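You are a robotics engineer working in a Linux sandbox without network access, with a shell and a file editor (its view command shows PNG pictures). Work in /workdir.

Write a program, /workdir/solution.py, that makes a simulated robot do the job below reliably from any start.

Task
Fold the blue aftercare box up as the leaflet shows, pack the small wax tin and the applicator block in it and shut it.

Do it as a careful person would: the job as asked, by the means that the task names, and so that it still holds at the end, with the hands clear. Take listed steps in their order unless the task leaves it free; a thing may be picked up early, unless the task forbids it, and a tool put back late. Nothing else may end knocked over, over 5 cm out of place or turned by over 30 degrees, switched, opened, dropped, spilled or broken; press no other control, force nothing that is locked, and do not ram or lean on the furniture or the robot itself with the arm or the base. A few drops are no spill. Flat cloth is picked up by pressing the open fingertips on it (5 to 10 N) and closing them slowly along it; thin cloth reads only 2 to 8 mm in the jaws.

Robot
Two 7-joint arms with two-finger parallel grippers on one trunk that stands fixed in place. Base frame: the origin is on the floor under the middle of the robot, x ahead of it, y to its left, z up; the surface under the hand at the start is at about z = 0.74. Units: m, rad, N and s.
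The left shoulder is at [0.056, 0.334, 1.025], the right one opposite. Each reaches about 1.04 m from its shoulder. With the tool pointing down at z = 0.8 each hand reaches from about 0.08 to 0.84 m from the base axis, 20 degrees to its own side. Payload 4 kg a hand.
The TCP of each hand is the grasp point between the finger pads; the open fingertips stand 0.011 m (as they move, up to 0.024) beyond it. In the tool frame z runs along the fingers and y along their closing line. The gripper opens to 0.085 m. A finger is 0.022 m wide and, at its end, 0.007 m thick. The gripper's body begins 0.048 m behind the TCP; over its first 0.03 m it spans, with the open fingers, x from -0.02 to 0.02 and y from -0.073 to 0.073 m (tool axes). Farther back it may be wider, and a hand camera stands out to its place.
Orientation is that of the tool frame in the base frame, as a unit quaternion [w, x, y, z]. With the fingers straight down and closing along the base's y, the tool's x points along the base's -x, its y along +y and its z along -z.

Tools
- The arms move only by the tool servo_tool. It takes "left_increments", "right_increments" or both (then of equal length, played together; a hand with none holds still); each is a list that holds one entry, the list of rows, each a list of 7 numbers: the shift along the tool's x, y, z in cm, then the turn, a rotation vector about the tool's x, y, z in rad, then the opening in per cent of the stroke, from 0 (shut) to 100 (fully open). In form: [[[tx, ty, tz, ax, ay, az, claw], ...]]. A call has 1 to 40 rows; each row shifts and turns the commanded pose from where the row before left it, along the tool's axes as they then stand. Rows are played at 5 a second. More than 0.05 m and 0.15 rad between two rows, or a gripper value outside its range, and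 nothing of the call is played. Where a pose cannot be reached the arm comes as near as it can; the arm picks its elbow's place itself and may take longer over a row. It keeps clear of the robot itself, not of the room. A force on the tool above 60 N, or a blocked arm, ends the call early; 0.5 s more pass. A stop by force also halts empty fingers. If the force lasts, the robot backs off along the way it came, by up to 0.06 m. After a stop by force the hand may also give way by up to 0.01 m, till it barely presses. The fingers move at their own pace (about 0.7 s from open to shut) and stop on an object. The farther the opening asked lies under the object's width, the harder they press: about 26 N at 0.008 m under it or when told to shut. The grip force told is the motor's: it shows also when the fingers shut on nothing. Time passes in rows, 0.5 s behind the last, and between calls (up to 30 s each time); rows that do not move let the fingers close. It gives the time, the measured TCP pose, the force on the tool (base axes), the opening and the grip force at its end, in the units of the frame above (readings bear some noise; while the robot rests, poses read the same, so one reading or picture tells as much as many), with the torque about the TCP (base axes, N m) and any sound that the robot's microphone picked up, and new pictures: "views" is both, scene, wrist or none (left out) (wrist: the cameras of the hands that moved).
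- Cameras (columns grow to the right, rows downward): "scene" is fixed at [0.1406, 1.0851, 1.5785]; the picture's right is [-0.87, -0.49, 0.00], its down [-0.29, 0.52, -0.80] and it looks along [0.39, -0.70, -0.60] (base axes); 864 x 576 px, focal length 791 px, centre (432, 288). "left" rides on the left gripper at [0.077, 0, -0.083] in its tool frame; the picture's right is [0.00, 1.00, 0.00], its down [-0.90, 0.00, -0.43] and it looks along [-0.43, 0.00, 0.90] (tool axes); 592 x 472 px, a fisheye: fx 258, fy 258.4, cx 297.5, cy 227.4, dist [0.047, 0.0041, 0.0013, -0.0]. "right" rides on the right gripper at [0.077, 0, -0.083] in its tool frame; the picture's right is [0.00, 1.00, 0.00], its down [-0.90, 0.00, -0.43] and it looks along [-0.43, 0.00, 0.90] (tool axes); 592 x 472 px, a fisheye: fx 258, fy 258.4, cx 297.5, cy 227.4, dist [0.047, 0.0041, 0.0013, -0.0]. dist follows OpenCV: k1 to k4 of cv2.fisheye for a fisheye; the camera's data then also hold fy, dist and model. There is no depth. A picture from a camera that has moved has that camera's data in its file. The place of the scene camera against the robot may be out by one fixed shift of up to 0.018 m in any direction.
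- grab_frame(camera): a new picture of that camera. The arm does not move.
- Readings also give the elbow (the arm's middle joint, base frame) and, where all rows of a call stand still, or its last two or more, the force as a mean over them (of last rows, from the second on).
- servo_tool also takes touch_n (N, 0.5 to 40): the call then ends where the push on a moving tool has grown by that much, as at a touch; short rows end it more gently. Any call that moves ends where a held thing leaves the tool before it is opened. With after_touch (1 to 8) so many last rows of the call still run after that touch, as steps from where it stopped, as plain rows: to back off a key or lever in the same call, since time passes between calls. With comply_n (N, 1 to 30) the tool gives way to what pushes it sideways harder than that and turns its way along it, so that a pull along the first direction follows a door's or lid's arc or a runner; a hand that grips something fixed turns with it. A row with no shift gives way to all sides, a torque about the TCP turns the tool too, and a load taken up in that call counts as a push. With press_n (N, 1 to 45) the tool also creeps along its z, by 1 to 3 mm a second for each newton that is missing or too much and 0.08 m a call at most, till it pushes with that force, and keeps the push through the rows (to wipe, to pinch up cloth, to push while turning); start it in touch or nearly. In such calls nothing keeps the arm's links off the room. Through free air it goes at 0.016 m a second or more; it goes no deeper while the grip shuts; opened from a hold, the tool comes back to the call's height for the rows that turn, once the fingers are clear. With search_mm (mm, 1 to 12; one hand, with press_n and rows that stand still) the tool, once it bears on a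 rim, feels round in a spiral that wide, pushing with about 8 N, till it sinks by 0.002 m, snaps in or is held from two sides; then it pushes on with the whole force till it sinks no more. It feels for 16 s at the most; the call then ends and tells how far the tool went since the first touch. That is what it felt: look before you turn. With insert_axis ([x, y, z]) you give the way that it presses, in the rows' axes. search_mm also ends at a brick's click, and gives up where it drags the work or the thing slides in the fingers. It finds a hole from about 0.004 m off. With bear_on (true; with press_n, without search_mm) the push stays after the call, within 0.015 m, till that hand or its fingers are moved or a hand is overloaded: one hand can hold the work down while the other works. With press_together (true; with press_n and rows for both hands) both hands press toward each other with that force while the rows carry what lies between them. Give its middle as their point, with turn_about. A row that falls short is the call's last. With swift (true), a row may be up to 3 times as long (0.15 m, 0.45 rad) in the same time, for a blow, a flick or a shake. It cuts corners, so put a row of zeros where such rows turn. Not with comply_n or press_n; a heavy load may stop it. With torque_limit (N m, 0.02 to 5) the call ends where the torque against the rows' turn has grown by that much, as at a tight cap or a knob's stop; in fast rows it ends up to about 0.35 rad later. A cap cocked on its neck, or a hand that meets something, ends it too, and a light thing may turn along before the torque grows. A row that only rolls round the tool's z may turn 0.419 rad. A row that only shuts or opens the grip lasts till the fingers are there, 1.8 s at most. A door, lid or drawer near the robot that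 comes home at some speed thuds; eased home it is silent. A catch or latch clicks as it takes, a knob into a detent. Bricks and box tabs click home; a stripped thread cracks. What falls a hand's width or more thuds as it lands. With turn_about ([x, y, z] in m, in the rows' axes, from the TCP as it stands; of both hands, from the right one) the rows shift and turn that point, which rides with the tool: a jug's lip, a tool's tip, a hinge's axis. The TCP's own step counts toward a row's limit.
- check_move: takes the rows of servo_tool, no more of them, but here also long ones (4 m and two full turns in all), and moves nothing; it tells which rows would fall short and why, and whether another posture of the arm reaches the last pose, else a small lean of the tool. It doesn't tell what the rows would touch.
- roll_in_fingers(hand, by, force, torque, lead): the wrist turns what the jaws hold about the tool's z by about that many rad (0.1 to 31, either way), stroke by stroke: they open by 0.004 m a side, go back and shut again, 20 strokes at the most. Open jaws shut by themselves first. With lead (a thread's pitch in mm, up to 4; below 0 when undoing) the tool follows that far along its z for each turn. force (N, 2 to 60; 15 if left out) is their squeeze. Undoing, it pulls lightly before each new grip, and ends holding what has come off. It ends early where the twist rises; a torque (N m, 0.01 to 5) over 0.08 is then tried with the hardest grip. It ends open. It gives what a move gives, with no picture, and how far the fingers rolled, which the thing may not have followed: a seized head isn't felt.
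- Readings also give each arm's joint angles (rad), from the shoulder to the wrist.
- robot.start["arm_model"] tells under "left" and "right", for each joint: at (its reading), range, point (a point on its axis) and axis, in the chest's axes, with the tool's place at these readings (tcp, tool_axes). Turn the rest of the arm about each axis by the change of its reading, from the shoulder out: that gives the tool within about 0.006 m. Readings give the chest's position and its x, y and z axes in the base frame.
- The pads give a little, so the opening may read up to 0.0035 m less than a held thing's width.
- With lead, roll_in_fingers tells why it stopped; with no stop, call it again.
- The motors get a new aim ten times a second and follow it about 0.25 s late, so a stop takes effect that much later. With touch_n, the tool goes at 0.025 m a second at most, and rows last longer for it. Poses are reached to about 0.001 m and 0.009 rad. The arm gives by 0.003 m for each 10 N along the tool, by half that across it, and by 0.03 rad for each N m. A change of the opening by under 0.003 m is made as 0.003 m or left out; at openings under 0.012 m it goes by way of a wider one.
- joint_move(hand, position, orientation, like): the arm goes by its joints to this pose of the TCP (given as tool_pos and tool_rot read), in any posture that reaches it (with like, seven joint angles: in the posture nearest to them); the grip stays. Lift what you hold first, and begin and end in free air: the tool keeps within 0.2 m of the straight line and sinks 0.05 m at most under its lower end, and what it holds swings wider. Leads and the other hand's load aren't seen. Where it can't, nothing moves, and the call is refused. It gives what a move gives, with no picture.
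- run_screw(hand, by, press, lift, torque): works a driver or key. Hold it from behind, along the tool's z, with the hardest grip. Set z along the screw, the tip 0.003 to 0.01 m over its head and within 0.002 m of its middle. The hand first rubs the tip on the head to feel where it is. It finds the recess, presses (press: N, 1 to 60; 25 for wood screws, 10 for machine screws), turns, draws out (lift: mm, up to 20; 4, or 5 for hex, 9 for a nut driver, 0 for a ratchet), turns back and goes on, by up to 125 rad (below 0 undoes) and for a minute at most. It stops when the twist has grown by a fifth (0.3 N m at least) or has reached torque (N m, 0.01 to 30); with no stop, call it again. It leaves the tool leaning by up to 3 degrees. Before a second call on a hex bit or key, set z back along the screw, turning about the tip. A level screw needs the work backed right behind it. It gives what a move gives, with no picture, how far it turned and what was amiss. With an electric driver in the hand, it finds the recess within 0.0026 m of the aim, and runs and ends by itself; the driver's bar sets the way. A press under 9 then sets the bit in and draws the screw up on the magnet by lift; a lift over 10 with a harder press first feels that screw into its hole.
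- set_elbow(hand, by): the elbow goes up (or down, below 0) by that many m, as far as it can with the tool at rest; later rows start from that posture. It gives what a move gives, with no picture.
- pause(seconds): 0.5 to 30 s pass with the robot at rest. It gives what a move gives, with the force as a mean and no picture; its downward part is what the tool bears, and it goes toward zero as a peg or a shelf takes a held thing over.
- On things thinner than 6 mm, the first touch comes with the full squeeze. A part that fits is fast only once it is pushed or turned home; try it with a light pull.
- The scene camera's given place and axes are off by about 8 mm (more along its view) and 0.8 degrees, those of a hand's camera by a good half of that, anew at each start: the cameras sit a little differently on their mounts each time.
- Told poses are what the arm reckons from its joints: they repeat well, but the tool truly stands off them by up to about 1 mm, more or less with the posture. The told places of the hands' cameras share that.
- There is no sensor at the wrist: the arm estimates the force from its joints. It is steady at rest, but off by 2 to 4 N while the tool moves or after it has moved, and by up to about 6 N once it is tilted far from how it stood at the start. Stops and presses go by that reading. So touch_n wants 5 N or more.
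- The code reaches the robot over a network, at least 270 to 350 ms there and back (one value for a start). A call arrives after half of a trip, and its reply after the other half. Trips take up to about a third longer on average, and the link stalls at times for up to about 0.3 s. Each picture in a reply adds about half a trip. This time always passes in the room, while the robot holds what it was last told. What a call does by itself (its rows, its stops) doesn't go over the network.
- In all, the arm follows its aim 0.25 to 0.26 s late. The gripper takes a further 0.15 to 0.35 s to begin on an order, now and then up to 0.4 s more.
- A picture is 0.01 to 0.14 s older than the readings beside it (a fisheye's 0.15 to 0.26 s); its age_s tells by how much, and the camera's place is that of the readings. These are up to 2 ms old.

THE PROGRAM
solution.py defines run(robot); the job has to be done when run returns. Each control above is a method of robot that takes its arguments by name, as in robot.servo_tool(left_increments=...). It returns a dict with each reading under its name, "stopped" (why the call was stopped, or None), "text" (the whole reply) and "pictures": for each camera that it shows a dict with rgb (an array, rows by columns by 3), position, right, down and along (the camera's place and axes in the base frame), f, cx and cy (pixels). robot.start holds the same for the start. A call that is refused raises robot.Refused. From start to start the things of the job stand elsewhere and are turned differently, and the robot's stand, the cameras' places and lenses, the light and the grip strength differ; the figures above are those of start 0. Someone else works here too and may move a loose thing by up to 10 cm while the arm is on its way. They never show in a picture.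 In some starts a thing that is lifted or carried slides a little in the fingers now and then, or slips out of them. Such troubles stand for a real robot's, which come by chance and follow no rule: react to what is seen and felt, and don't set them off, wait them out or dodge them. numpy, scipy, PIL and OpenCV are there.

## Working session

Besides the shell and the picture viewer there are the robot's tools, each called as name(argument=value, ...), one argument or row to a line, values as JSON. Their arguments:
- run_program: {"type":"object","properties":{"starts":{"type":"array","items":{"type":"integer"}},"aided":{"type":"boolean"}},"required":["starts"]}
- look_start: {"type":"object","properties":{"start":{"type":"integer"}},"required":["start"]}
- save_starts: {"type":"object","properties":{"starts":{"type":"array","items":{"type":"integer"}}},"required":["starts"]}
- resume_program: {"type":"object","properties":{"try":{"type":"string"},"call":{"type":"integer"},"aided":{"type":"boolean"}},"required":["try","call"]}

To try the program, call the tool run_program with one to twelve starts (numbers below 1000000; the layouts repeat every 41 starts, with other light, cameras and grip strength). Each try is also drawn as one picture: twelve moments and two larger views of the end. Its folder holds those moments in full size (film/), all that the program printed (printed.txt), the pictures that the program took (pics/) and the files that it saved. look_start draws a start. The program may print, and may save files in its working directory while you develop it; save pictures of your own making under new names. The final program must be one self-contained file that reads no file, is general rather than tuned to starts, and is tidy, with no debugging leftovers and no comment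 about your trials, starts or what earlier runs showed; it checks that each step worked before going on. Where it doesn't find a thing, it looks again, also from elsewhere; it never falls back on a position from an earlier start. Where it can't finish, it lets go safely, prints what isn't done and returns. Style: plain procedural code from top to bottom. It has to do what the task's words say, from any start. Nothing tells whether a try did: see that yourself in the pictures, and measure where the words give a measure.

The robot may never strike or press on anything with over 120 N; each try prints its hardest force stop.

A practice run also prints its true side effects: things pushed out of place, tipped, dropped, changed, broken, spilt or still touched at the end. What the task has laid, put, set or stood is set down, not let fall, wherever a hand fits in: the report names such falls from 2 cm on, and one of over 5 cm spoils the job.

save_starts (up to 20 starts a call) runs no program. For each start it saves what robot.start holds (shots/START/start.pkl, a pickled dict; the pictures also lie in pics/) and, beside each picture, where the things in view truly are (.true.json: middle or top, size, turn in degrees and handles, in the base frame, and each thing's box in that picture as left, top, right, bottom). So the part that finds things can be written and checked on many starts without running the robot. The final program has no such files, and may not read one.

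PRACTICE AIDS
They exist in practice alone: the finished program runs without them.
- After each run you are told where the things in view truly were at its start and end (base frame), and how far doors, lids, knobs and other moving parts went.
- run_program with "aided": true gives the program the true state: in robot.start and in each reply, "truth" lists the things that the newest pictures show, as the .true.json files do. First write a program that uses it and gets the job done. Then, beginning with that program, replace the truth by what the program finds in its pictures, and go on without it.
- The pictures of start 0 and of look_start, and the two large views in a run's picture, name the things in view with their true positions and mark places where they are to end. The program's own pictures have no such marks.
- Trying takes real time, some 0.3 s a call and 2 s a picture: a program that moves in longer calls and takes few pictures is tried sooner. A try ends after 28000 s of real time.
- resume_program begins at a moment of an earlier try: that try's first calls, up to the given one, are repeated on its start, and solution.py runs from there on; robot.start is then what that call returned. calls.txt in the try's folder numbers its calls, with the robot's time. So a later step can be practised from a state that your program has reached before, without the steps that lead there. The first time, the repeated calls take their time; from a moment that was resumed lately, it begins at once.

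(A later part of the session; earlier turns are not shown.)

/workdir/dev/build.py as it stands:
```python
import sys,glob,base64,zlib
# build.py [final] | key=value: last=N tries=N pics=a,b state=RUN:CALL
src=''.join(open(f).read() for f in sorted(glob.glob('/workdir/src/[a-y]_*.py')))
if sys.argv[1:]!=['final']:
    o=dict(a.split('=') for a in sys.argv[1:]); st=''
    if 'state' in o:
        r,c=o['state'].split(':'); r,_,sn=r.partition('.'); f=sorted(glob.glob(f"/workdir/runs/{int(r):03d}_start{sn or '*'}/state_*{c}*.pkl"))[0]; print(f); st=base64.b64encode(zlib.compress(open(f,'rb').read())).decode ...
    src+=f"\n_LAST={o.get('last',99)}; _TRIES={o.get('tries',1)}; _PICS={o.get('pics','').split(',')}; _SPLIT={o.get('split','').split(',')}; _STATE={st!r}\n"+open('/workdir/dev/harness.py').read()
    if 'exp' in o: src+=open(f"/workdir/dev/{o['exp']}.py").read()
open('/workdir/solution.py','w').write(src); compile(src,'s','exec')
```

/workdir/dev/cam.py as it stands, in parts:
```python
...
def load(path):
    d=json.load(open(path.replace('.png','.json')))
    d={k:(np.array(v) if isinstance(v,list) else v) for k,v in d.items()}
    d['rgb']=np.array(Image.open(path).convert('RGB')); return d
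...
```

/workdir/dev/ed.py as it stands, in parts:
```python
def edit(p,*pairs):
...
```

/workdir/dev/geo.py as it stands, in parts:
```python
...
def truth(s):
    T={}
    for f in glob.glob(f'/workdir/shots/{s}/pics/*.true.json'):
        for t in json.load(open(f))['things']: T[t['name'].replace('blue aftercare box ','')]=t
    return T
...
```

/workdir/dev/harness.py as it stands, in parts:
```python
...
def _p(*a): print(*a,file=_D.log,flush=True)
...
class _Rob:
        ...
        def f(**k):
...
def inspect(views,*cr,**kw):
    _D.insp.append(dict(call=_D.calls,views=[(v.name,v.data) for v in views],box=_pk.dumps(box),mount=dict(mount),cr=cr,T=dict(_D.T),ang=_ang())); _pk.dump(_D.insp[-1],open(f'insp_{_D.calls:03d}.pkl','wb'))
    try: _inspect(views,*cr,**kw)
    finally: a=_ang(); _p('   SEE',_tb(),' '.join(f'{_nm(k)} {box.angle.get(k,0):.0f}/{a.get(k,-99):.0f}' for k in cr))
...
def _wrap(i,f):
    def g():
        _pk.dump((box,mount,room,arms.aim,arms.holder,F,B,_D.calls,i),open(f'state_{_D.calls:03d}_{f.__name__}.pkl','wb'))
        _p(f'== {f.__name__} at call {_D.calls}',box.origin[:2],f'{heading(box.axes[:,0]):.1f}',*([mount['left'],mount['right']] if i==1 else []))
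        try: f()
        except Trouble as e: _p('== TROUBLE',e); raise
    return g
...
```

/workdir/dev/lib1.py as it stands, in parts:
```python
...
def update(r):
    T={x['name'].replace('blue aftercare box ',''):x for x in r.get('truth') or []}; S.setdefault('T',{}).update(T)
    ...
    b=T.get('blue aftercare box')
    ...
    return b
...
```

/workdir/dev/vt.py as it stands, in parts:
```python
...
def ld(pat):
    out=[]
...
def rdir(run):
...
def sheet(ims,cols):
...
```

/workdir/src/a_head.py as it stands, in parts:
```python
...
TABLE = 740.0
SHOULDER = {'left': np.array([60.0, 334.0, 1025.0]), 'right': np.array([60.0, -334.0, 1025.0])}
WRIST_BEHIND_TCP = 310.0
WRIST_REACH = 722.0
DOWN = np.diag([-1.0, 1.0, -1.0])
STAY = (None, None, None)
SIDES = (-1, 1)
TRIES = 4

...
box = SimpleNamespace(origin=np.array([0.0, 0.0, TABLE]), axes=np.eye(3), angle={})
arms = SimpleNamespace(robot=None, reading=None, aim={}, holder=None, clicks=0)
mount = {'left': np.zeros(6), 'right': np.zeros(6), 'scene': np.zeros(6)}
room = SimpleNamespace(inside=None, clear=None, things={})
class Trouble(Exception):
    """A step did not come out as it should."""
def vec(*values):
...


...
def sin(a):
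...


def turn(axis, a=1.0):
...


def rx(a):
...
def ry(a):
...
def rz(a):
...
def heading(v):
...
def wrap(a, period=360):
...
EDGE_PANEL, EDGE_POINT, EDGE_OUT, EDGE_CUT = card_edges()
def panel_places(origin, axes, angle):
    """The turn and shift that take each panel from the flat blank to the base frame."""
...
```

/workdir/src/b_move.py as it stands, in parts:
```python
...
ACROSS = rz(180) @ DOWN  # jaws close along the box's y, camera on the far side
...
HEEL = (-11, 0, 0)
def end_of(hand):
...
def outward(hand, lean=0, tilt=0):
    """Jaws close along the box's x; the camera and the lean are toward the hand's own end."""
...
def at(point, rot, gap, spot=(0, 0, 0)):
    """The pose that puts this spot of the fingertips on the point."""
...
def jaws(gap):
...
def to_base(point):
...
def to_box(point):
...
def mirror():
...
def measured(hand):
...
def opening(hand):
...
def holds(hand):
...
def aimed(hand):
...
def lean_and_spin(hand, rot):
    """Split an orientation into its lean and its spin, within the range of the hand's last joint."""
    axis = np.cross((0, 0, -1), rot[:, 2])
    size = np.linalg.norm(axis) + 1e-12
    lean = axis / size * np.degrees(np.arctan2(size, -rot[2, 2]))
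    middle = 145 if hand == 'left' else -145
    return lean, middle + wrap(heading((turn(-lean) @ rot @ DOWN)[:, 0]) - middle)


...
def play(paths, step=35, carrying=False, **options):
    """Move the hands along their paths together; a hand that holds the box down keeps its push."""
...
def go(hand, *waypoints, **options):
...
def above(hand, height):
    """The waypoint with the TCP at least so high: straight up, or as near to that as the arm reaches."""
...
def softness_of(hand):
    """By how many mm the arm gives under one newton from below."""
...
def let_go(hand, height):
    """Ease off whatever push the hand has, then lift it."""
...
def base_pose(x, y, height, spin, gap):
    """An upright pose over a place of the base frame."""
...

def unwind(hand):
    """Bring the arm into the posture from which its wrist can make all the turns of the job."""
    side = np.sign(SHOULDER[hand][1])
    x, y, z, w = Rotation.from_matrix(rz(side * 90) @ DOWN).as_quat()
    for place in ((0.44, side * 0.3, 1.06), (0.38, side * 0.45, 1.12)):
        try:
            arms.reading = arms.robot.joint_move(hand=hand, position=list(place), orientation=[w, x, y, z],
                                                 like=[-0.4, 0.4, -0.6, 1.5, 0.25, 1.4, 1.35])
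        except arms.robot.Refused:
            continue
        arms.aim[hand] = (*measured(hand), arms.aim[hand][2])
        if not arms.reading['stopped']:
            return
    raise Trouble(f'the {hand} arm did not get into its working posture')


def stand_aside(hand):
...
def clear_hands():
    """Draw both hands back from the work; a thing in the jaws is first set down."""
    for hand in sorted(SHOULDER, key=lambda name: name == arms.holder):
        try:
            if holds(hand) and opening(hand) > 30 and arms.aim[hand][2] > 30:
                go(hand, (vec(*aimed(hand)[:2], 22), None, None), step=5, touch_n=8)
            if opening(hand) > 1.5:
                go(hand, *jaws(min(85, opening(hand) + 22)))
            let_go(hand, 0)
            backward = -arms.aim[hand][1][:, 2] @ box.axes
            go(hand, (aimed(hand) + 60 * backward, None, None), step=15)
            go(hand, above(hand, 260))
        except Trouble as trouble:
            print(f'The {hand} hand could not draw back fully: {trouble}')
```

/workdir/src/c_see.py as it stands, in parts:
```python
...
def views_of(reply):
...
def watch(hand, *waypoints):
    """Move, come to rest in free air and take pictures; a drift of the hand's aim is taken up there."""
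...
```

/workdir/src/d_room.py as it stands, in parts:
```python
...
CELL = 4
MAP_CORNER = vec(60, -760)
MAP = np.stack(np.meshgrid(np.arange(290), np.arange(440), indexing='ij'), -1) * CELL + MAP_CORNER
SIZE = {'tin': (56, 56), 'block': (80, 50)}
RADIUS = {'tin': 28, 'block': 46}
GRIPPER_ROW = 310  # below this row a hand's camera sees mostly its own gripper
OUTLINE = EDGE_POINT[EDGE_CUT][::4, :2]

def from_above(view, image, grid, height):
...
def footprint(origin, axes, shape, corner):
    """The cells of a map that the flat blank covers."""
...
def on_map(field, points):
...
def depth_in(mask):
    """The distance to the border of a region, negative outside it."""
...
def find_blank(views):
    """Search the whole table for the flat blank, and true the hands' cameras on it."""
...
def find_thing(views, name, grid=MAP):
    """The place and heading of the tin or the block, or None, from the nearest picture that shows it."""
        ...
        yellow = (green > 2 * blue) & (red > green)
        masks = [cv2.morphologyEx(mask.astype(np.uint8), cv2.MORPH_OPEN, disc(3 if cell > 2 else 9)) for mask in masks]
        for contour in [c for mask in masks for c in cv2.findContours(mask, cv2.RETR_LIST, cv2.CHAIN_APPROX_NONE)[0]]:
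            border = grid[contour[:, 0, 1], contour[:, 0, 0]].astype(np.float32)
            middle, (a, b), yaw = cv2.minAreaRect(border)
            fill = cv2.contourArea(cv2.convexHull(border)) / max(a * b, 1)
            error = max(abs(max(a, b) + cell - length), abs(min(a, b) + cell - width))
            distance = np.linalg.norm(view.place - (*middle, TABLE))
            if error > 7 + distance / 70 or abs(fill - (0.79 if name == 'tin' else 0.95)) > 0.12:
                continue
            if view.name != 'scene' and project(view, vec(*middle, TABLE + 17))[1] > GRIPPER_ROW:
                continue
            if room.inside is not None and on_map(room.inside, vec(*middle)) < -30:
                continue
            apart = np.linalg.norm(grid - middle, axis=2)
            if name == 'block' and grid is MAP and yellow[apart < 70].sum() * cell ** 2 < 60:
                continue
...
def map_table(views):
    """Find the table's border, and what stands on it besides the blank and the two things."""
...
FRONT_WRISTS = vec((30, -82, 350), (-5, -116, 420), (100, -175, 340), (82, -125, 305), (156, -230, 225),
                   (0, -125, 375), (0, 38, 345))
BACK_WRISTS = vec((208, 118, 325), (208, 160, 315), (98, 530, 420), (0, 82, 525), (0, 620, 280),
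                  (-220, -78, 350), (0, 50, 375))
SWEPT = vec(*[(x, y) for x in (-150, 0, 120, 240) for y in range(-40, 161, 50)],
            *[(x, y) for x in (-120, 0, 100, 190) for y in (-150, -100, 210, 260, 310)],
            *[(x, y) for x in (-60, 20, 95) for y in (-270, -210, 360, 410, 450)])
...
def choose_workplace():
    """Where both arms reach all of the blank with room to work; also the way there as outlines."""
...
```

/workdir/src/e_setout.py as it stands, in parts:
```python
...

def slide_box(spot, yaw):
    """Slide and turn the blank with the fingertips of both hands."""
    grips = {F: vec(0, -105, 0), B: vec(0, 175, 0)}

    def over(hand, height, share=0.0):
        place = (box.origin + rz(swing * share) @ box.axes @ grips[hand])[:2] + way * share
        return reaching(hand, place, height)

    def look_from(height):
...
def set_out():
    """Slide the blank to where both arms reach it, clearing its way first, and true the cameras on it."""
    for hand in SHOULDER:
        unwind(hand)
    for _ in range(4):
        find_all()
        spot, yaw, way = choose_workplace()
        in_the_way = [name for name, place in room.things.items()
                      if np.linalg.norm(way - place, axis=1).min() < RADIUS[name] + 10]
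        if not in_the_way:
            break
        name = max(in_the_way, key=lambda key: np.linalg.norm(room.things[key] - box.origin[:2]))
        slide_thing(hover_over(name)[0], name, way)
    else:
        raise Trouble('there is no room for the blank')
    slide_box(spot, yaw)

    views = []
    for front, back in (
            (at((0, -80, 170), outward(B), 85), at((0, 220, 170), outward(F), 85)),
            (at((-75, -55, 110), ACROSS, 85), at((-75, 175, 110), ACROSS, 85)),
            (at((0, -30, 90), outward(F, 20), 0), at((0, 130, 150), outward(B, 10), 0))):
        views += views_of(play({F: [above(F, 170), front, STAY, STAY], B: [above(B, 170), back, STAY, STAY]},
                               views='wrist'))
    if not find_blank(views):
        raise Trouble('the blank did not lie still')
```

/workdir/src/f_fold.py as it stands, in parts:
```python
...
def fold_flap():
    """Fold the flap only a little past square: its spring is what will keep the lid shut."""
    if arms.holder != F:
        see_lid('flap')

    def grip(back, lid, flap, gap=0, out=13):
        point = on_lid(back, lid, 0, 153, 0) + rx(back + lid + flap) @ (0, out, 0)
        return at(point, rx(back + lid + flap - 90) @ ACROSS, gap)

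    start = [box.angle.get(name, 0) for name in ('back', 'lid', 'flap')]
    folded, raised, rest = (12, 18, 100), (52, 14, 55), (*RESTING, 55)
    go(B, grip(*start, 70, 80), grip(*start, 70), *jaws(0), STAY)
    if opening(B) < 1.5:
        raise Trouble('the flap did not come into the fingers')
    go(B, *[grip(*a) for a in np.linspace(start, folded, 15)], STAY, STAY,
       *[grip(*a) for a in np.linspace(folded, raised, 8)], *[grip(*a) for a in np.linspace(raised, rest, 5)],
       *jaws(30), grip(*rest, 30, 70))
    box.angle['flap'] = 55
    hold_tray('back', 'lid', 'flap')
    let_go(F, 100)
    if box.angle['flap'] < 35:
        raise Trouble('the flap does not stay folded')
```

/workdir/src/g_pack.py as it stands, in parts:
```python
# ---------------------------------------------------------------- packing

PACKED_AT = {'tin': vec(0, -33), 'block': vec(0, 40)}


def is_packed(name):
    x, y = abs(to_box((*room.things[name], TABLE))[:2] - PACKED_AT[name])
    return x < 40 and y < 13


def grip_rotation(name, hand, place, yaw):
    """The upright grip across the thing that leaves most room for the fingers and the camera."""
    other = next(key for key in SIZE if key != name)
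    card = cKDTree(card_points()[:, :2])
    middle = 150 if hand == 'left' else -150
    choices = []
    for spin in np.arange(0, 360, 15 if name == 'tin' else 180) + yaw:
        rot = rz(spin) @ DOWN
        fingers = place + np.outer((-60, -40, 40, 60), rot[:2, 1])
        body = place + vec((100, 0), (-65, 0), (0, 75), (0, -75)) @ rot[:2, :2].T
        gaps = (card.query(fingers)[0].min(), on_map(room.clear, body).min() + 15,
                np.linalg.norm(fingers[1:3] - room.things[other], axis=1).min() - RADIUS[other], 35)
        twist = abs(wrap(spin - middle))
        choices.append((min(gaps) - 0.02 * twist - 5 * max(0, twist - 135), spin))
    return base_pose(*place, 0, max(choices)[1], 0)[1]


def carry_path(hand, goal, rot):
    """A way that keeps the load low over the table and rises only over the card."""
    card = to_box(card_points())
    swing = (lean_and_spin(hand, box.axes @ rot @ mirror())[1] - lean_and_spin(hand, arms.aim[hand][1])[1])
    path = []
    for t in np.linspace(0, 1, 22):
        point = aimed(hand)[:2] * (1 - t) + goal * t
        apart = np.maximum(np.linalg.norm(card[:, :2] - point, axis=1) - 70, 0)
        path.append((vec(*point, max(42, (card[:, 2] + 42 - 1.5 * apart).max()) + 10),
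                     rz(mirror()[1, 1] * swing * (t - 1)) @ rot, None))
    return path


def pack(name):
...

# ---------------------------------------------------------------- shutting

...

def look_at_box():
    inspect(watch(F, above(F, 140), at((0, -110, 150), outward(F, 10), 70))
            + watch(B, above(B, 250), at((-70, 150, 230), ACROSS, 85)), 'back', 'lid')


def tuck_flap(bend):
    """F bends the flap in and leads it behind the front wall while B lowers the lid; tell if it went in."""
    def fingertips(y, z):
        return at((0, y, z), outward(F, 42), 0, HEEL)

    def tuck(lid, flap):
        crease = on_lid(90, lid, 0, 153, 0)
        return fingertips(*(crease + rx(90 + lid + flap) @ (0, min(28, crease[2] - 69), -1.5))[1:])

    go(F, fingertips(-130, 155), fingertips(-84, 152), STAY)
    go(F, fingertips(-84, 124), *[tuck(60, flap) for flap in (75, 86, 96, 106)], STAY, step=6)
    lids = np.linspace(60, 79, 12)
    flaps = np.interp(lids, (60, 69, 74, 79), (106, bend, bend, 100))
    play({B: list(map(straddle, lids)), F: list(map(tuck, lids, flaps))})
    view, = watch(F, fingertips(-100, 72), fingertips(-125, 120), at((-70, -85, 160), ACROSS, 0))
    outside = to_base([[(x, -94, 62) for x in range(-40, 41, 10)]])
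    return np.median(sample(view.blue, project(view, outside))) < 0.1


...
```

View /workdir/dev/m.png

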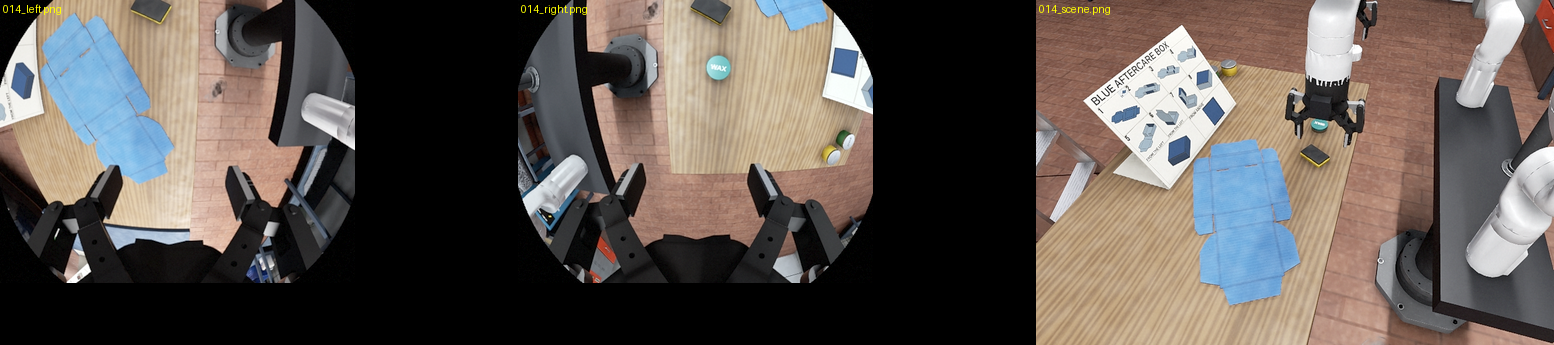

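```bash
cd /workdir && cp -r src dev/src_v1 && python3 - <<'E'
import re
e=open('src/e_setout.py').read(); g=open('src/g_pack.py').read()
setout=e[e.index('def slide_box'):]
things='''# ---------------------------------------------------------------- handling the tin and the block

def surveys():
    """Pictures of the table from one pair of viewpoints after another, and last from under the lid."""
    for left, right in (((470, 330), (500, -110)), ((430, 600), (460, 150)), ((470, 80), (450, -420))):
        paths = {hand: [above(hand, 280), base_pose(*place, 280, spin, 85), STAY]
                 for hand, place, spin in (('left', left, 90), ('right', right, -90))}
        yield views_of(play(paths, views='both'))
    place = to_base((0, 200, 0))[:2]
    if under_lid(place):
        stand_aside(F)
        yield watch(B, ducking(B, place, 205, short=True))


def under_lid(place):
    x, y, _ = to_box((*place, TABLE))
    return box.angle.get('back', 0) > 10 and abs(x) < 105 and 100 < y < 300


def in_tray(place):
    return box.angle.get('front', 0) > 80 and abs(to_box((*place, TABLE))).max() < 78


def reach_to(hand, place):
    return np.linalg.norm(place - SHOULDER[hand][:2], axis=-1)


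def hand_for(place):
    """The hand with the easier way to a place; the other one makes room."""
    hand, other = (B, F) if under_lid(place) else sorted((F, B), key=lambda key: max(640, reach_to(key, place)))
    stand_aside(other)
    return hand


def reaching(hand, place, height, short=False):
    """Shut fingers over a place, or so far short that they do not hide it; the farther, the more they lean."""
    arm = rz(heading(place - SHOULDER[hand][:2]))
    lean = np.interp(reach_to(hand, place), (400, 560, 730, 890), (8, 25, 25, 55))
    point = vec(*place, TABLE + height) - arm[:, 0] * short * (95 + height * sin(lean - 30))
    return at(to_box(point), box.axes.T @ arm @ ry(-lean) @ ACROSS @ mirror(), 0, HEEL)


def ducking(hand, place, height, short=False):
    """The same for a place under the lid: the fingers come in flat from behind."""
    behind = 1.2 * max(0, height - 20) + 40 * short
    return at(to_box((*place, TABLE + height)) + (0, behind, 0), rx(-50 * end_of(hand)) @ ACROSS, 0, (0, -7, 0))


def approach_to(place):
    return ducking if under_lid(place) else reaching


def around(place):
    return np.stack(np.meshgrid(*[np.arange(-170, 171)] * 2, indexing='ij'), -1) + place


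def hover_over(name):
    """Go to a loose thing and see it from above; if it is gone, search the table for it."""
    elsewhere = surveys()
    for _ in range(6):
        place = room.things[name]
        hand = hand_for(place)
        views = watch(hand, above(hand, 230), approach_to(place)(hand, place, 205, short=True))
        seen = find_thing(views, name, around(place))
        if seen and np.linalg.norm(seen[0] - place) < 50 and (hand == B or not under_lid(seen[0])):
            return hand, *seen
        if not seen and not any(find_thing(views, name) for views in elsewhere):
            break
    raise Trouble(f'the {name} was not found')


def confirm(views, name):
    """See a thing once more, from close by, just before touching it."""
    place = room.things[name]
    seen = find_thing(views, name, around(place))
    if not seen or np.linalg.norm(seen[0] - place) > 25:
        raise Trouble(f'the {name} is no longer where it was')
    return seen


def card_points():
    """Points along the edges of the box as it is folded now, in the base frame."""
    rots, shifts = panel_places(box.origin, box.axes, box.angle)
    return np.einsum('nij,nj->ni', rots[EDGE_PANEL], EDGE_POINT) + shifts[EDGE_PANEL]


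def card_gap(places, lowest=0, highest=999):
    """How far places lie from those edges of the box that are between two heights."""
    card = card_points() - (0, 0, TABLE)
    return cKDTree(card[(card[:, 2] > lowest) & (card[:, 2] < highest), :2]).query(places)[0]


def other_gap(places, name):
    other = next(key for key in SIZE if key != name)
    return np.linalg.norm(places - room.things[other], axis=-1) - RADIUS[other]


def free_spot(name, hand, reserved=None):
    """The nearest place where the thing is easy to take: off reserved places, or else with a clear way to it."""
    start, radius = room.things[name], RADIUS[name]
    spots = MAP[::2, ::2][(room.inside > 55)[::2, ::2]]

    def gaps(places):
        return np.array([card_gap(places, 0, 45), on_map(room.clear, places), other_gap(places, name)]) - radius

    reach = reach_to(hand, spots)
    margins = [650 - reach, reach - 420, on_map(room.clear, spots) - 125, card_gap(spots, 62) - 125,
               *(gaps(spots) - 45)]
    if reserved is not None:
        margins += [3 * (cKDTree(reserved).query(spots)[0] - radius - 30)]
    else:
        for share in np.linspace(0.1, 0.9, 9):
            margins += [*3 * (gaps(start + (spots - start) * share) - np.minimum(gaps(start[None]) - 4, 10))]
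    cost = np.linalg.norm(spots - start, axis=1) - 20 * np.minimum(margins, 0).sum(0)
    return spots[cost.argmin()]


def slide_thing(hand, name, goal):
    """Slide a loose thing with a fingertip on its top."""
    over = approach_to(room.things[name])
    place, _ = confirm(watch(hand, over(hand, room.things[name], 85, short=True)), name)
    go(hand, over(hand, place, 70), over(hand, place, 30))
    if not go(hand, over(hand, place, 6), step=4, touch_n=5)['stopped']:
        raise Trouble(f'the {name} is no longer where it was')
    top = 6 + (aimed(hand) - over(hand, place, 6)[0])[2]
    level = top - 1 - 5 * softness_of(hand)
    end = goal + 5 * (goal - place) / (1 + np.linalg.norm(goal - place))
    go(hand, *[over(hand, point, level) for point in np.linspace(place, end, 8)], STAY,
       over(hand, end, top + 10), over(hand, end, 70), step=10)
    room.things[name] = goal


def best_grip(name, hand, place, yaw):
    """The room to spare for the fingers and the camera, and the upright grip that has most of it."""
    half = SIZE[name][1] / 2
    choices = []
    for spin in np.arange(0, 360, 15 if name == 'tin' else 180) + yaw:
        rot = rz(spin) @ DOWN
        fingers = place + np.outer((-half - 22, -half - 8, half + 8, half + 22), rot[:2, 1])
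        body = place + vec((100, 0), (50, 0), (0, 0), (-65, 0), (0, 75), (0, -75)) @ rot[:2, :2].T
        spare = min(*card_gap(fingers, 8) - 13, *card_gap(body, 62) - 20, *on_map(room.clear, body),
                    *other_gap(fingers[1:3], name) - 10, 25)
        twist = abs(wrap(spin - MIDDLE_SPIN[hand]))
        choices.append((spare - 0.02 * twist - 5 * max(0, twist - 135), spare, spin))
    _, spare, spin = max(choices)
    return spare, base_pose(*place, 0, spin, 0)[1]


def take(name, hand, place, yaw):
    """Grip a thing from above, first sliding it to where that can be done; tell with which hand."""
    for _ in range(4):
        spare, rot = best_grip(name, hand, place, yaw)
        if spare > 0 and reach_to(hand, place) < 685 and not under_lid(place):
            break
        slide_thing(hand, name, to_base(PACKED_AT[name])[:2] if in_tray(place) else free_spot(name, hand))
        hand, place, yaw = hover_over(name)
    else:
        raise Trouble(f'the {name} does not lie free to be taken')
    width = SIZE[name][1]
    place, yaw = confirm(watch(hand, at(to_box((*place, TABLE + 200)), rot, 85),
                               at(to_box((*place, TABLE + 115)), rot, 85)), name)
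    rot = best_grip(name, hand, place, yaw)[1] if name == 'block' else rot
    gap = width + (10 if in_tray(place) else 22)
    place, _ = confirm(watch(hand, *[at(to_box((*place, TABLE + z)), rot, gap) for z in (75, 62, 50, 38)]), name)
    x, y, _ = to_box((*place, TABLE))
    if go(hand, at((x, y, 30), rot, gap), (at((x, y, 5 + 3 * in_tray(place)), rot, width)[0], rot, gap),
          step=5, touch_n=10)['stopped']:
        raise Trouble(f'the fingers did not get down round the {name}')
    go(hand, *jaws(width - 12))
    if not holds(hand) or opening(hand) > width + 5:
        go(hand, *jaws(gap))
        raise Trouble(f'the {name} did not come into the fingers')
    return hand


def carry(hand, name, goal, rot=None):
    """Take the load to above a place of the box frame, low over the table and rising only over the card."""
    card = to_box(card_points())
    now = box.axes.T @ arms.aim[hand][1] @ mirror()
    rot = now if rot is None else rot
    spins = [lean_and_spin(hand, box.axes @ each @ mirror())[1] * mirror()[1, 1] for each in (now, rot)]
    path = []
    for t in np.linspace(0, 1, 16):
        point = aimed(hand)[:2] * (1 - t) + goal[:2] * t
        apart = np.maximum(np.linalg.norm(card[:, :2] - point, axis=1) - 70, 0)
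        path.append((vec(*point, max(45, (card[:, 2] + 45 - 1.5 * apart).max())),
                     rz((spins[0] - spins[1]) * (1 - t)) @ rot, None))
    try:
        return views_of(go(hand, *path, STAY, STAY, step=25, carrying=True, views='wrist'))
    finally:
        room.things[name] = measured(hand)[0][:2]


def set_down(hand, name):
    """Lower the load till it stands, let go of it and look at it."""
    go(hand, (vec(*aimed(hand)[:2], 21), None, None), step=5, touch_n=8, carrying=True)
    if aimed(hand)[2] > 42:
        raise Trouble(f'the {name} did not go down to its place')
    go(hand, *jaws(SIZE[name][1] + 8), above(hand, 100), step=12)
    return confirm(watch(hand, above(hand, 130), (None, None, 85)), name)


# ---------------------------------------------------------------- setting out

'''
setout=setout.replace('''        slide_thing(hover_over(name)[0], name, way)
''','''        hand = take(name, *hover_over(name))
        carry(hand, name, to_box((*free_spot(name, hand, way), TABLE)))
        set_down(hand, name)
''')
open('src/e_setout.py','w').write(things+setout)
pack='''# ---------------------------------------------------------------- packing

def is_packed(name, place, yaw):
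    """Whether the thing lies where the flap, the wings and the fingers all get past it."""
    x, y, _ = abs(to_box((*place, TABLE)) - PACKED_AT[name])
    return x < 18 and y < 8 and (name == 'tin' or abs(wrap(yaw - heading(box.axes[:, 0]), 180)) < 20)


def look_at_box():
    play({hand: [above(hand, 230)] for hand in (F, B)})
    paths = {F: [at((0, -110, 215), outward(F, 10), 70), at((0, -110, 150), outward(F, 10), 70), STAY, STAY],
             B: [at((-70, 150, 230), ACROSS, 85), STAY, STAY]}
    inspect(views_of(play(paths, views='wrist')), 'back', 'lid')


def pack(name):
    look_at_box()
    hand, place, yaw = hover_over(name)
    if is_packed(name, place, yaw):
        return
    hand = take(name, hand, place, yaw)
    taken_from = measured(hand)[0]
    rot = ACROSS if name == 'block' else outward(hand) @ rz(180)
    try:
        for _ in range(3):
            inspect(carry(hand, name, PACKED_AT[name], rot))
            if np.linalg.norm((aimed(hand) - PACKED_AT[name])[:2]) < 4:
                break
        seen = set_down(hand, name)
    except Trouble:
        if holds(hand):
            carry(hand, name, to_box(taken_from))
        raise
    if not is_packed(name, *seen):
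        raise Trouble(f'the {name} does not lie well in the box')


def pack_tin():
    pack('tin')


def pack_block():
    pack('block')


'''
g=pack+g[g.index('# ---------------------------------------------------------------- shutting'):]
a=g.rindex('def look_at_box'); b=g.index('def tuck_flap'); g=g[:a]+g[b:]
open('src/g_pack.py','w').write(g)
exec(open('dev/ed.py').read())
edit('d_room.py',("GRIPPER_ROW =","PACKED_AT = {'tin': vec(0, -31, 0), 'block': vec(0, 40, 0)}\nGRIPPER_ROW ="),
("            if error > 7 + distance / 70 or","            slant = np.linalg.norm(view.place[:2] - middle) / (view.place[2] - TABLE)\n            if error > 7 + max(distance / 70, 14 * slant) or"))
edit('a_head.py',("WRIST_BEHIND_TCP =","MIDDLE_SPIN = {'left': 145, 'right': -145}\nWRIST_BEHIND_TCP ="),("TRIES = 4","TRIES = 5"))
edit('b_move.py',("    middle = 145 if hand == 'left' else -145\n    return lean, middle + wrap(heading((turn(-lean) @ rot @ DOWN)[:, 0]) - middle)","    return lean, MIDDLE_SPIN[hand] + wrap(heading((turn(-lean) @ rot @ DOWN)[:, 0]) - MIDDLE_SPIN[hand])"),
("""            print(f'The {hand} hand could not draw back fully: {trouble}')
""","""            print(f'The {hand} hand could not draw back fully: {trouble}')
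    for hand in (*SHOULDER, *SHOULDER):
        if is_twisted(hand):
            unwind(hand)
"""),
('''def unwind(hand):
    """Bring the arm into the posture from which its wrist can make all the turns of the job."""
''','''def is_twisted(hand):
    joints = arms.reading[hand + '_joint angles']
    return joints[1] < 0 or joints[5] < 0 or max(abs(joints[2]), abs(joints[4])) > 1.9 or abs(joints[6]) > 2.9


def unwind(hand):
    """Bring the arm into the posture from which its wrist can make all the turns of the job."""
'''),
("""            return
    raise Trouble(f'the {hand} arm did not get into its working posture')""","""            return
    print(f'The {hand} arm did not get into its working posture.')"""))
edit('f_fold.py',("""    let_go(F, 100)
    if box.angle['flap'] < 35:
        raise Trouble('the flap does not stay folded')
""","""    if box.angle['flap'] < 35:
        raise Trouble('the flap does not stay folded')
    clear_hands()
"""))
h=open('dev/harness.py').read()
h=h.replace("        try: f()\n","        _p('   J',*[np.array(arms.reading.get(h+'_joint angles',[0])) for h in(F,B)])\n        try: f()\n")
open('dev/harness.py','w').write(h)
import pickle
print([k for k in pickle.load(open('shots/0/start.pkl','rb'))])
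E
cat dev/ed.py
```

```text
['stopped', 'text', 'time_s', 'left_tool_pos', 'left_tool_rot', 'left_force', 'left_ft_torque', 'left_opening', 'left_finger_force', 'left_joint angles', 'left_elbow', 'right_tool_pos', 'right_tool_rot', 'right_force', 'right_ft_torque', 'right_opening', 'right_finger_force', 'right_joint angles', 'right_elbow', 'chest position', 'chest axes', 'pictures', 'arm_model']
def edit(p,*pairs):
    p='/workdir/src/'+p if '/' not in p else p
    s=open(p).read()
    for a,b in pairs:
        if isinstance(a,tuple):
            assert s.count(a[0])==1,(p,a,s.count(a[0]))
            i=s.index(a[0]); j=s.index(a[1],i) if a[1] else len(s); s=s[:i]+b+s[j:]
        else:
            assert s.count(a)==1,(p,a,s.count(a)); s=s.replace(a,b)
    open(p,'w').write(s)
```

```bash
cd /workdir && python3 - <<'E'
exec(open('dev/ed.py').read())
edit('b_move.py',("for hand in (*SHOULDER, *SHOULDER):","for hand in SHOULDER:"))
E
cat > dev/t10.py <<'E'
# offline: parking spots and grips on all layouts
exec(open('dev/vt.py').read())
sys.path.insert(0,'dev'); from geo import truth,pose
stand_aside=lambda h:None
for s in map(int,sys.argv[1:]):
    T=truth(s); vs=views_of(pickle.load(open(f'shots/{s}/start.pkl','rb'))); box.angle={}
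    room.inside=None; room.things={}; ok=find_blank(vs); yaws={}
    for n,k in(('small wax tin','tin'),('applicator block','block')): room.things[k]=np.array(T[n]['centre'][:2])*1000; yaws[k]=T[n]['yaw']
    map_table(vs); F,B=('right','left') if np.linalg.det(box.axes)>0 else ('left','right')
    for _ in range(4):
        spot,dy,way=choose_workplace()
        w=[k for k,p in room.things.items() if np.linalg.norm(way-p,axis=1).min()<RADIUS[k]+10]
        print(s,spot,dy,w,end=' ')
        if not w: print(); break
        name=max(w,key=lambda key: np.linalg.norm(room.things[key]-box.origin[:2])); p=room.things[name]; h=hand_for(p); t=time.time()
        q=free_spot(name,h,way); print(name,h,p,round(best_grip(name,h,p,yaws[name])[0]),'->',q,free_spot(name,h),round(time.time()-t,1)); room.things[name]=q
E
python3 dev/t10.py 0 10 11 30 36; ls runs/085_start5/state* runs/085_start17/state* | tr '\n' ' '; python3 dev/build.py tries=4 state=85.17:155_pack
```

```text
0 [516.  96.] 0 ['tin'] tin right [472.  11.] 25 -> [ 468. -184.] [468.   8.] 0.1
0 [532. 128.] 0 [] 
10 [460. 136.] 0 ['tin'] tin right [463.  29.] 25 -> [ 524. -112.] [460.  32.] 0.1
10 [468. 184.] 0 [] 
11 [524. 256.] 12 ['tin'] tin left [530. 323.] 25 -> [700. 408.] [548. 304.] 0.1
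11 [524. 256.] 12 [] 
30 [524.  88.] -12 ['block'] block right [561. -94.] 25 -> [ 660. -192.] [564. -96.] 0.1
30 [516.  56.] -8 [] 
36 [532. -96.] 16 ['block'] block right [531.  61.] 25 -> [ 716. -288.] [532.  88.] 0.1
36 [532. -96.] 16 [] 
runs/085_start17/state_000_set_out.pkl runs/085_start17/state_027_fold_sides.pkl runs/085_start17/state_055_fold_back_ears.pkl runs/085_start17/state_068_fold_front_ears.pkl runs/085_start17/state_080_raise_front.pkl runs/085_start17/state_087_lock_front.pkl runs/085_start17/state_104_raise_back.pkl runs/085_start17/state_116_fold_wings.pkl runs/085_start17/state_126_fold_wings.pkl runs/085_start17/state_151_fold_flap.pkl runs/085_start17/state_155_pack_tin.pkl runs/085_start17/state_167_pack_tin.pkl runs/085_start17/state_182_pack_tin.pkl runs/085_start5/state_000_set_out.pkl runs/085_start5/state_027_fold_sides.pkl runs/085_start5/state_054_fold_back_ears.pkl runs/085_start5/state_067_fold_front_ears.pkl runs/085_start5/state_079_raise_front.pkl runs/085_start5/state_086_lock_front.pkl runs/085_start5/state_099_raise_back.pkl runs/085_start5/state_111_fold_wings.pkl runs/085_start5/state_135_fold_flap.pkl runs/085_start5/state_139_pack_tin.pkl runs/085_start5/state_154_pack_tin.pkl runs/085_start5/state_171_pack_tin.pkl /workdir/runs/085_start17/state_155_pack_tin.pkl
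```

```bash
cd /workdir && python3 - <<'E'
exec(open('dev/ed.py').read())
edit('d_room.py',("OUTLINE = EDGE_POINT[EDGE_CUT][::4, :2]","OUTLINE = np.vstack([EDGE_POINT[EDGE_CUT][::4, :2], *[(x, y) for x in (-55, 0, 55) for y in range(-130, 290, 50)]])"))
E
cat > dev/t11.py <<'E'
# offline: planner with the survey pictures of a run
exec(open('dev/vt.py').read())
stand_aside=lambda h:None
ims=[]
for r in sys.argv[1:]:
    sc=sorted(glob.glob(rdir(r)+'/pics/*scene.png'))[:2]; vs=sum([ld(f"{r}:{f.split('/')[-1][:4]}") for f in sc],[]); box.angle={}
    room.inside=None; room.things={}; mount.update({k:np.zeros(6) for k in mount}); ok=find_blank(vs); yaws={k:find_thing(vs,k)[1] for k in SIZE}
    map_table(vs); F,B=('right','left') if np.linalg.det(box.axes)>0 else ('left','right')
    tops=np.array([from_above(v,v.rgb,MAP,0) for v in vs if v.name!='scene']); im=np.ascontiguousarray(tops.max(0).astype(np.uint8))
    for _ in range(4):
        t=time.time(); spot,dy,way=choose_workplace()
        w=[k for k,p in room.things.items() if np.linalg.norm(way-p,axis=1).min()<RADIUS[k]+10]
        ax=rz(dy-heading(box.axes[:,0]))@box.axes
        print(r,spot,dy,w,[int(np.linalg.norm(vec(*spot,740)+w@ax.T-SHOULDER[h],axis=1).max()) for h,w in((F,FRONT_WRISTS),(B,BACK_WRISTS))],int(on_map(room.inside,spot)),round(time.time()-t,1),end=' ')
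        if not w: print(); break
        name=max(w,key=lambda key: np.linalg.norm(room.things[key]-box.origin[:2])); p=room.things[name]; h=hand_for(p)
        q=free_spot(name,h,way); print(name,h,p,round(best_grip(name,h,p,yaws[name])[0]),'->',q); room.things[name]=q
    im[abs(room.inside)<5]=(255,255,0); im[abs(room.clear)<5]=(255,0,0); im[abs(depth_in(footprint(spot,ax,MAP.shape[:2],MAP_CORNER)))<5]=(0,0,120)
    for p in spot+SWEPT@ax[:2,:2].T: cv2.circle(im,tuple(int(x) for x in ((p-MAP_CORNER)/CELL)[::-1]),2,(255,0,255),-1)
    for k,p in room.things.items(): cv2.circle(im,tuple(int(x) for x in ((p-MAP_CORNER)/CELL)[::-1]),RADIUS[k]//4,(0,255,0),1)
    im=np.ascontiguousarray(im[270:40:-1,420:50:-1]); cv2.putText(im,str(r),(3,15),0,0.5,(0,255,0),2); ims.append(im)
sheet(ims,min(4,len(ims)))
E
python3 dev/t11.py 85.36 85.0 85.17; python3 dev/build.py tries=4 state=85.17:155_pack
```

```text
85.36 [492. 200.] 0 ['block'] [719, 675] 80 1.7 block right [535.2  58.9] 25 -> [652. -88.]
85.36 [532. 128.] 0 ['tin'] [690, 686] 120 1.7 tin right [544. -34.] 25 -> [ 468. -120.]
85.36 [532. 128.] 0 [] [690, 686] 120 1.7 
85.0 [508. 152.] 0 ['tin'] [692, 661] 92 1.7 tin right [474.  10.] 25 -> [ 476. -144.]
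85.0 [532. 128.] 0 [] [690, 686] 116 1.7 
85.17 [460. 200.] -12 [] [606, 691] 112 1.6 
/workdir/runs/085_start17/state_155_pack_tin.pkl
```

View /workdir/dev/m.png

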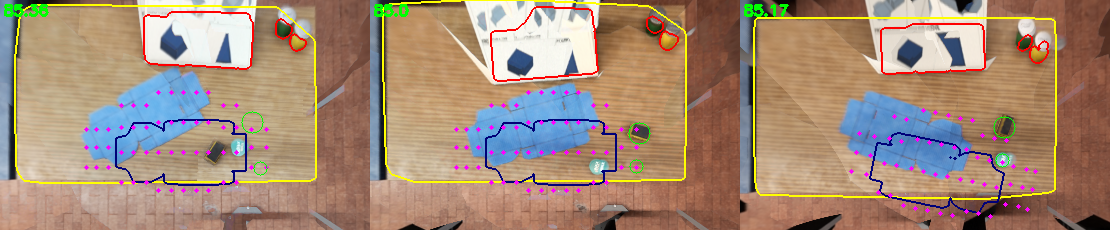

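resume_program(
  try="085_start17",
  call=155,
  aided=true,
)

```text
start 17: the program ran to its end; ended at 888 s after 95 calls; force stops 1, the hardest at 60 N; side effects: none; picture: runs/086_start17/film.png
truly, at the start (base frame, m): blue aftercare box middle [0.619, 0.323, 0.741], turned 161.0 degrees; small wax tin middle [0.5, -0.127, 0.749], turned -17.0 degrees; blue aftercare box inside top [0.618, 0.322, 0.743], turned 161.0 degrees; applicator block middle [0.633, -0.135, 0.749], turned -20.0 degrees; blue aftercare box right side middle [0.522, 0.357, 0.741], turned to -0.0 degrees (shut 90.0, open 0.0); blue aftercare box right front ear middle [0.558, 0.459, 0.741], turned to -0.0 degrees (shut 90.0, open 0.0); blue aftercare box lid flap middle [0.517, 0.034, 0.741], turned to 0.0 degrees (shut 90.0, open 0.0); blue aftercare box front wall middle [0.654, 0.425, 0.741], turned to -0.0 degrees (shut 90.0, open 0.0); blue aftercare box wall top middle [0.664, 0.452, 0.741], turned to -0.0 degrees (shut 90.0, open 0.0); blue aftercare box right back ear middle [0.487, 0.256, 0.741], turned to 0.0 degrees (shut 90.0, open 0.0); blue aftercare box inner wall middle [0.673, 0.479, 0.741], turned to 0.0 degrees (shut 90.0, open 0.0); blue aftercare box back wall middle [0.583, 0.222, 0.741], turned to -0.0 degrees (shut 90.0, open 0.0); blue aftercare box left lid wing middle [0.635, 0.092, 0.741], turned to 0.0 degrees (shut 90.0, open 0.0); blue aftercare box lid middle [0.549, 0.126, 0.741], turned to 0.0 degrees (shut 90.0, open 0.0); blue aftercare box left side middle [0.715, 0.289, 0.741], turned to -0.0 degrees (shut 90.0, open 0.0); blue aftercare box left front ear middle [0.75, 0.391, 0.741], turned to -0.0 degrees (shut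 90.0, open 0.0)
truly, at the end (base frame, m): blue aftercare box middle [0.454, 0.181, 0.741], turned 168.0 degrees; small wax tin middle [0.459, 0.209, 0.752], turned 32.0 degrees; blue aftercare box inside top [0.453, 0.18, 0.743], turned 168.0 degrees; applicator block middle [0.633, -0.135, 0.749], turned -20.0 degrees; blue aftercare box left lid wing middle [0.486, -0.005, 0.831], turned to 97.7 degrees (shut 90.0, open 0.0); blue aftercare box lid flap middle [0.404, -0.059, 0.884], turned to 48.9 degrees (shut 90.0, open 0.0); blue aftercare box wall top middle [0.47, 0.258, 0.793], turned to 80.8 degrees (shut 90.0, open 0.0); blue aftercare box inner wall middle [0.469, 0.254, 0.768], turned to 98.3 degrees (shut 90.0, open 0.0); blue aftercare box front wall middle [0.47, 0.261, 0.767], turned to 89.5 degrees (shut 90.0, open 0.0); blue aftercare box lid middle [0.416, -0.001, 0.814], turned to 11.9 degrees (shut 90.0, open 0.0); blue aftercare box right side middle [0.378, 0.197, 0.767], turned to 88.8 degrees (shut 90.0, open 0.0); blue aftercare box left side middle [0.529, 0.166, 0.767], turned to 88.8 degrees (shut 90.0, open 0.0); blue aftercare box right back ear middle [0.39, 0.116, 0.768], turned to 92.2 degrees (shut 90.0, open 0.0); blue aftercare box left back ear middle [0.485, 0.096, 0.768], turned to 91.7 degrees (shut 90.0, open 0.0); blue aftercare box right lid wing middle [0.35, 0.023, 0.831], turned to 97.5 degrees (shut 90.0, open 0.0); blue aftercare box back wall middle [0.432, 0.079, 0.753], turned to 27.6 degrees (shut 90.0, open 0.0)
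truly, parts that move: blue aftercare box right side turns from 90 (shut) to 0 (open) degrees: -0 at the start, -0 to 144 on the way, 88.8 at the end; blue aftercare box right front ear turns from 90 (shut) to 0 (open) degrees: -0 at the start, -21.5 to 158.9 on the way, 89.6 at the end; blue aftercare box lid flap turns from 90 (shut) to 0 (open) degrees: 0 at the start, -1.2 to 48.9 on the way, 48.9 at the end; blue aftercare box front wall turns from 90 (shut) to 0 (open) degrees: -0 at the start, -0 to 92.1 on the way, 89.5 at the end; blue aftercare box wall top turns from 90 (shut) to 0 (open) degrees: -0 at the start, -2.7 to 80.9 on the way, 80.8 at the end; blue aftercare box right back ear turns from 90 (shut) to 0 (open) degrees: 0 at the start, -21.4 to 157.2 on the way, 92.2 at the end; blue aftercare box inner wall turns from 90 (shut) to 0 (open) degrees: 0 at the start, -7.4 to 121.1 on the way, 98.3 at the end; blue aftercare box back wall turns from 90 (shut) to 0 (open) degrees: -0 at the start, -0.7 to 61.3 on the way, 27.6 at the end
Trying to pack the tin: the tin is no longer where it was
Trying to pack the block: the block is no longer where it was
Trying to pack the block: the block is no longer where it was
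Trying to pack the block: the block is no longer where it was
Trying to pack the block: the block is no longer where it was
Not done: pack the block; shut the lid
```

```bash
cd /workdir && dev/l 86 . 200 150 | grep -vE '^ T|clear_hands|stand_aside' | head -70
```

```text
/workdir/runs/086_start17
== pack_tin at call 155 [452.5 181.3] -11.4
 J [0.1 0.6 0.2 1.9 -0.6 0.9 -0.9] [0.3 0.5 -0.8 1.6 0.4 1.2 -1.4]
156 610s look_at_box<pack F[-1 -37.1 229.8] e[-0.7 1.5 -0.2] f[-2 -1 -2] o0.0/24 B[-69.1 189.3 241.5] e[0.3 0 0.2] f[2 2 -1] o85.2/0 
157 612s look_at_box<pack F[-0.6 -111.2 163.7] e[-0.6 1.4 -1] f[-2 -1 0] o70.0/0 B[-70 150.3 240.5] e[0 0.3 -0.5] f[1 0 -1] o85.2/0 
 SEE box[0.8 -0.6 1.] -0.5d t0 back 28/-99 lid 10/12
159 624s hover_over<pack F[44.7 248.3 229.4] e[-0.7 1.5 -2] f[0 -1 -1] o0.0/24 
 SEE tin [499.5 -125.5] (array([-0.5, 1.5]), 17, 0.749, 0)
160 627s take<pack F[106 291.9 125.5] e[-0.4 1.2 -0.5] f[-1 -2 -2] o84.8/0 
 SEE tin [499.5 -126.7] (array([-0.5, 0.3]), -1, 0.749, 0)
161 629s take<pack F[106.5 291.3 50.4] e[-0.1 -0.5 -0.6] f[-1 0 0] o78.0/0 
 SEE tin None None
== TROUBLE the tin is no longer where it was
== pack_tin at call 170 [453.1 180.6] -11.5
 J [0.8 0.9 -0. 0.7 0. 1.6 -0.6] [-0.5 0.2 -0.7 1.6 0.2 1.4 1.3]
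171 648s look_at_box<pack F[105.9 291.8 260.3] e[-0.8 0.3 0.3] f[1 -3 -2] o84.8/0 B[83.1 473.7 319.7] e[-0.1 0.1 0] f[1 0 -2] o82.5/0 
172 652s look_at_box<pack F[-1.3 -112.3 165.1] e[-1.3 0.3 0.4] f[0 -1 -2] o70.0/0 B[-70.4 149.1 242.6] e[-0.4 -0.9 1.6] f[2 0 -2] o85.2/0 
 SEE box[0.6 -0.7 1.] -0.5d t0 back 28/-99 lid 11/12
174 663s hover_over<pack F[41.5 248.4 230.8] e[-1.5 0.9 -0.6] f[0 0 -2] o0.0/22 
 SEE tin [459.7 -84.9] (array([-0.3, -0.9]), 65, 0.749, 0)
176 671s hover_over<pack B[58.8 534.3 225.7] e[-0.4 -0.3 -0.1] f[3 0 0] o0.0/25 
 SEE tin [460.2 -85.9] (array([0.2, -1.9]), -73, 0.749, 0)
177 673s slide_thing<take B[59.2 391.3 105.8] e[-0.7 -0.2 0] f[0 0 -1] o0.0/25 
 SEE tin [460.2 -85.9] (array([0.2, -1.9]), -73, 0.749, 0)
178 675s slide_thing<take B[59.3 284.5 51.1] e[-0.6 -1 0.3] f[2 0 -1] o0.0/25 
179 677s slide_thing<take B[59.7 277.5 38.5] e[-0.2 4 11.7] f[1 1 0] o0.0/25 TOUCH 6
180 683s slide_thing<take B[84.3 450.6 90.4] e[0.9 0.5 -0.4] f[1 -2 -2] o0.0/26 
182 688s hover_over<take B[66.2 381.5 229.9] e[0.6 0.3 -0.7] f[0 2 -3] o0.0/25 
 SEE tin [461.5 -203.] (array([0.5, -1.]), -73, 0.749, 0)
183 691s take<pack B[84 374.9 125.9] e[-0.4 0.8 -0.1] f[0 -1 -1] o85.2/0 
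 SEE tin [461.5 -202.5] (array([0.5, -0.5]), 17, 0.749, 0)
184 694s take<pack B[84.5 374.4 50.8] e[0.1 0.8 -0.2] f[0 0 0] o78.4/0 
 SEE tin [462.5 -202.] (array([1.5, -0.]), 62, 0.749, 0)
185 696s take<pack B[85.7 372.1 22.7] e[0.4 -0.8 -0.2] f[0 0 0] o78.4/0 
186 698s take<pack B[85.7 372 23.2] e[0.4 -0.9 0.3] f[0 0 0] o54.4/27 
187 706s carry<pack B[0.1 -31 98.2] e[0.1 0 0.8] f[0 0 -1] o54.4/28 
 SEE box[-0.9 -0.3 1.] -0.8d t0 
188 711s set_down<pack B[-0.7 -31.2 26.2] e[0.8 -0.7 5.2] f[-1 1 0] o54.4/28 TOUCH 16
189 714s set_down<pack B[-1.2 -30.5 99.6] e[-0.6 0.7 -0.4] f[0 1 -1] o64.4/0 
190 716s set_down<pack B[-0.7 -30.2 129.5] e[0 1 -0.5] f[1 1 -2] o85.2/0 
 SEE tin [460. 207.8] (array([1. , -1.2]), 58, 0.752, 0)
== pack_block at call 190 [454.9 180.6] -11.2
 J [-0.1 0. 0.3 2. -0. 1.2 1.2] [1. 1. 0.3 0.7 -0.2 1.4 0.5]
191 718s look_at_box<pack F[-175.5 -239.8 277.8] e[-0.3 1 0.7] f[0 0 -2] o60.4/0 B[-3.8 -24.7 230.2] e[-0.4 0.4 0.2] f[1 1 -1] o85.2/0 
192 723s look_at_box<pack F[-0.4 -110.7 166] e[-0.4 1.9 1.3] f[1 0 0] o70.4/0 B[-70.9 150 240.7] e[-0.9 0 -0.3] f[2 0 -2] o85.2/0 
 SEE box[0.5 -0.5 1.] -0.5d t0 back 28/-99 lid 10/12
194 731s hover_over<pack B[171.7 313.5 231.2] e[-1.5 1.2 -0.2] f[0 -2 -2] o0.0/25 
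 SEE block [633.8 -135.4] (array([0.8, -0.4]), 1, 0.749, 0)
195 734s take<pack B[239.1 273.4 126.1] e[-0.7 -0.3 0.1] f[1 1 -1] o85.2/0 
 SEE block [632.5 -136.4] (array([-0.5, -1.4]), 1, 0.749, 0)
196 737s take<pack B[238.1 274.7 52.4] e[-0.7 -0.2 -0.1] f[0 2 -1] o72.4/0 
 SEE block None None
== TROUBLE the block is no longer where it was
== pack_block at call 205 [453.4 180.6] -11.5
 J [-0.5 0.2 -0.7 1.6 0.2 1.4 1.3] [0.6 0.8 0.7 0.9 -0.5 1.6 -0.4]
206 761s look_at_box<pack F[-36.8 -114.6 319.8] e[0.1 0.1 0.1] f[-1 1 1] o82.5/0 B[237.8 274.4 259.6] e[-0.3 -0.4 -0.4] f[0 0 -1] o85.2/0 
207 767s look_at_box<pack F[0.6 -111.6 164.7] e[0.6 1 0] f[-2 -1 -1] o70.4/0 B[-69.7 149.8 240.7] e[0.3 -0.2 -0.3] f[-1 2 -2] o85.2/0 
 SEE box[1. -0.6 1.] -0.5d t0 back 28/-99 lid 11/12
209 775s hover_over<pack B[172.5 314.9 231.6] e[0.1 0.7 0.2] f[0 0 -3] o0.0/24 
 SEE block [634.3 -135.4] (array([1.3, -0.4]), 1, 0.749, 0)
210 779s take<pack B[240.4 273.3 126.5] e[-0.2 -0.4 0.5] f[0 0 -1] o84.8/0 
 SEE block [633.4 -136.4] (array([0.4, -1.4]), 1, 0.749, 0)
211 781s take<pack B[239.5 275 52.3] e[-0.3 0.1 -0.2] f[0 1 0] o72.1/0 
 SEE block None None
== TROUBLE the block is no longer where it was
== pack_block at call 220 [452.9 180.6] -11.5
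 J [-0.5 0.2 -0.7 1.6 0.2 1.4 1.3] [0.6 0.8 0.7 0.9 -0.5 1.6 -0.4]
221 804s look_at_box<pack F[-36.3 -114.1 319.6] e[0 -0.1 -0.2] f[-1 -1 -2] o82.5/0 B[240 275 260.2] e[0.4 0.1 0.2] f[-1 1 0] o84.8/0 
222 810s look_at_box<pack F[0.1 -112.2 164.8] e[0.1 0.4 0.1] f[1 -2 -2] o70.4/0 B[-70 150.1 241.5] e[0 0.1 0.5] f[2 2 -1] o84.8/0 
 SEE box[0.6 -0.6 1.] -0.5d t0 back 28/-99 lid 10/12
```

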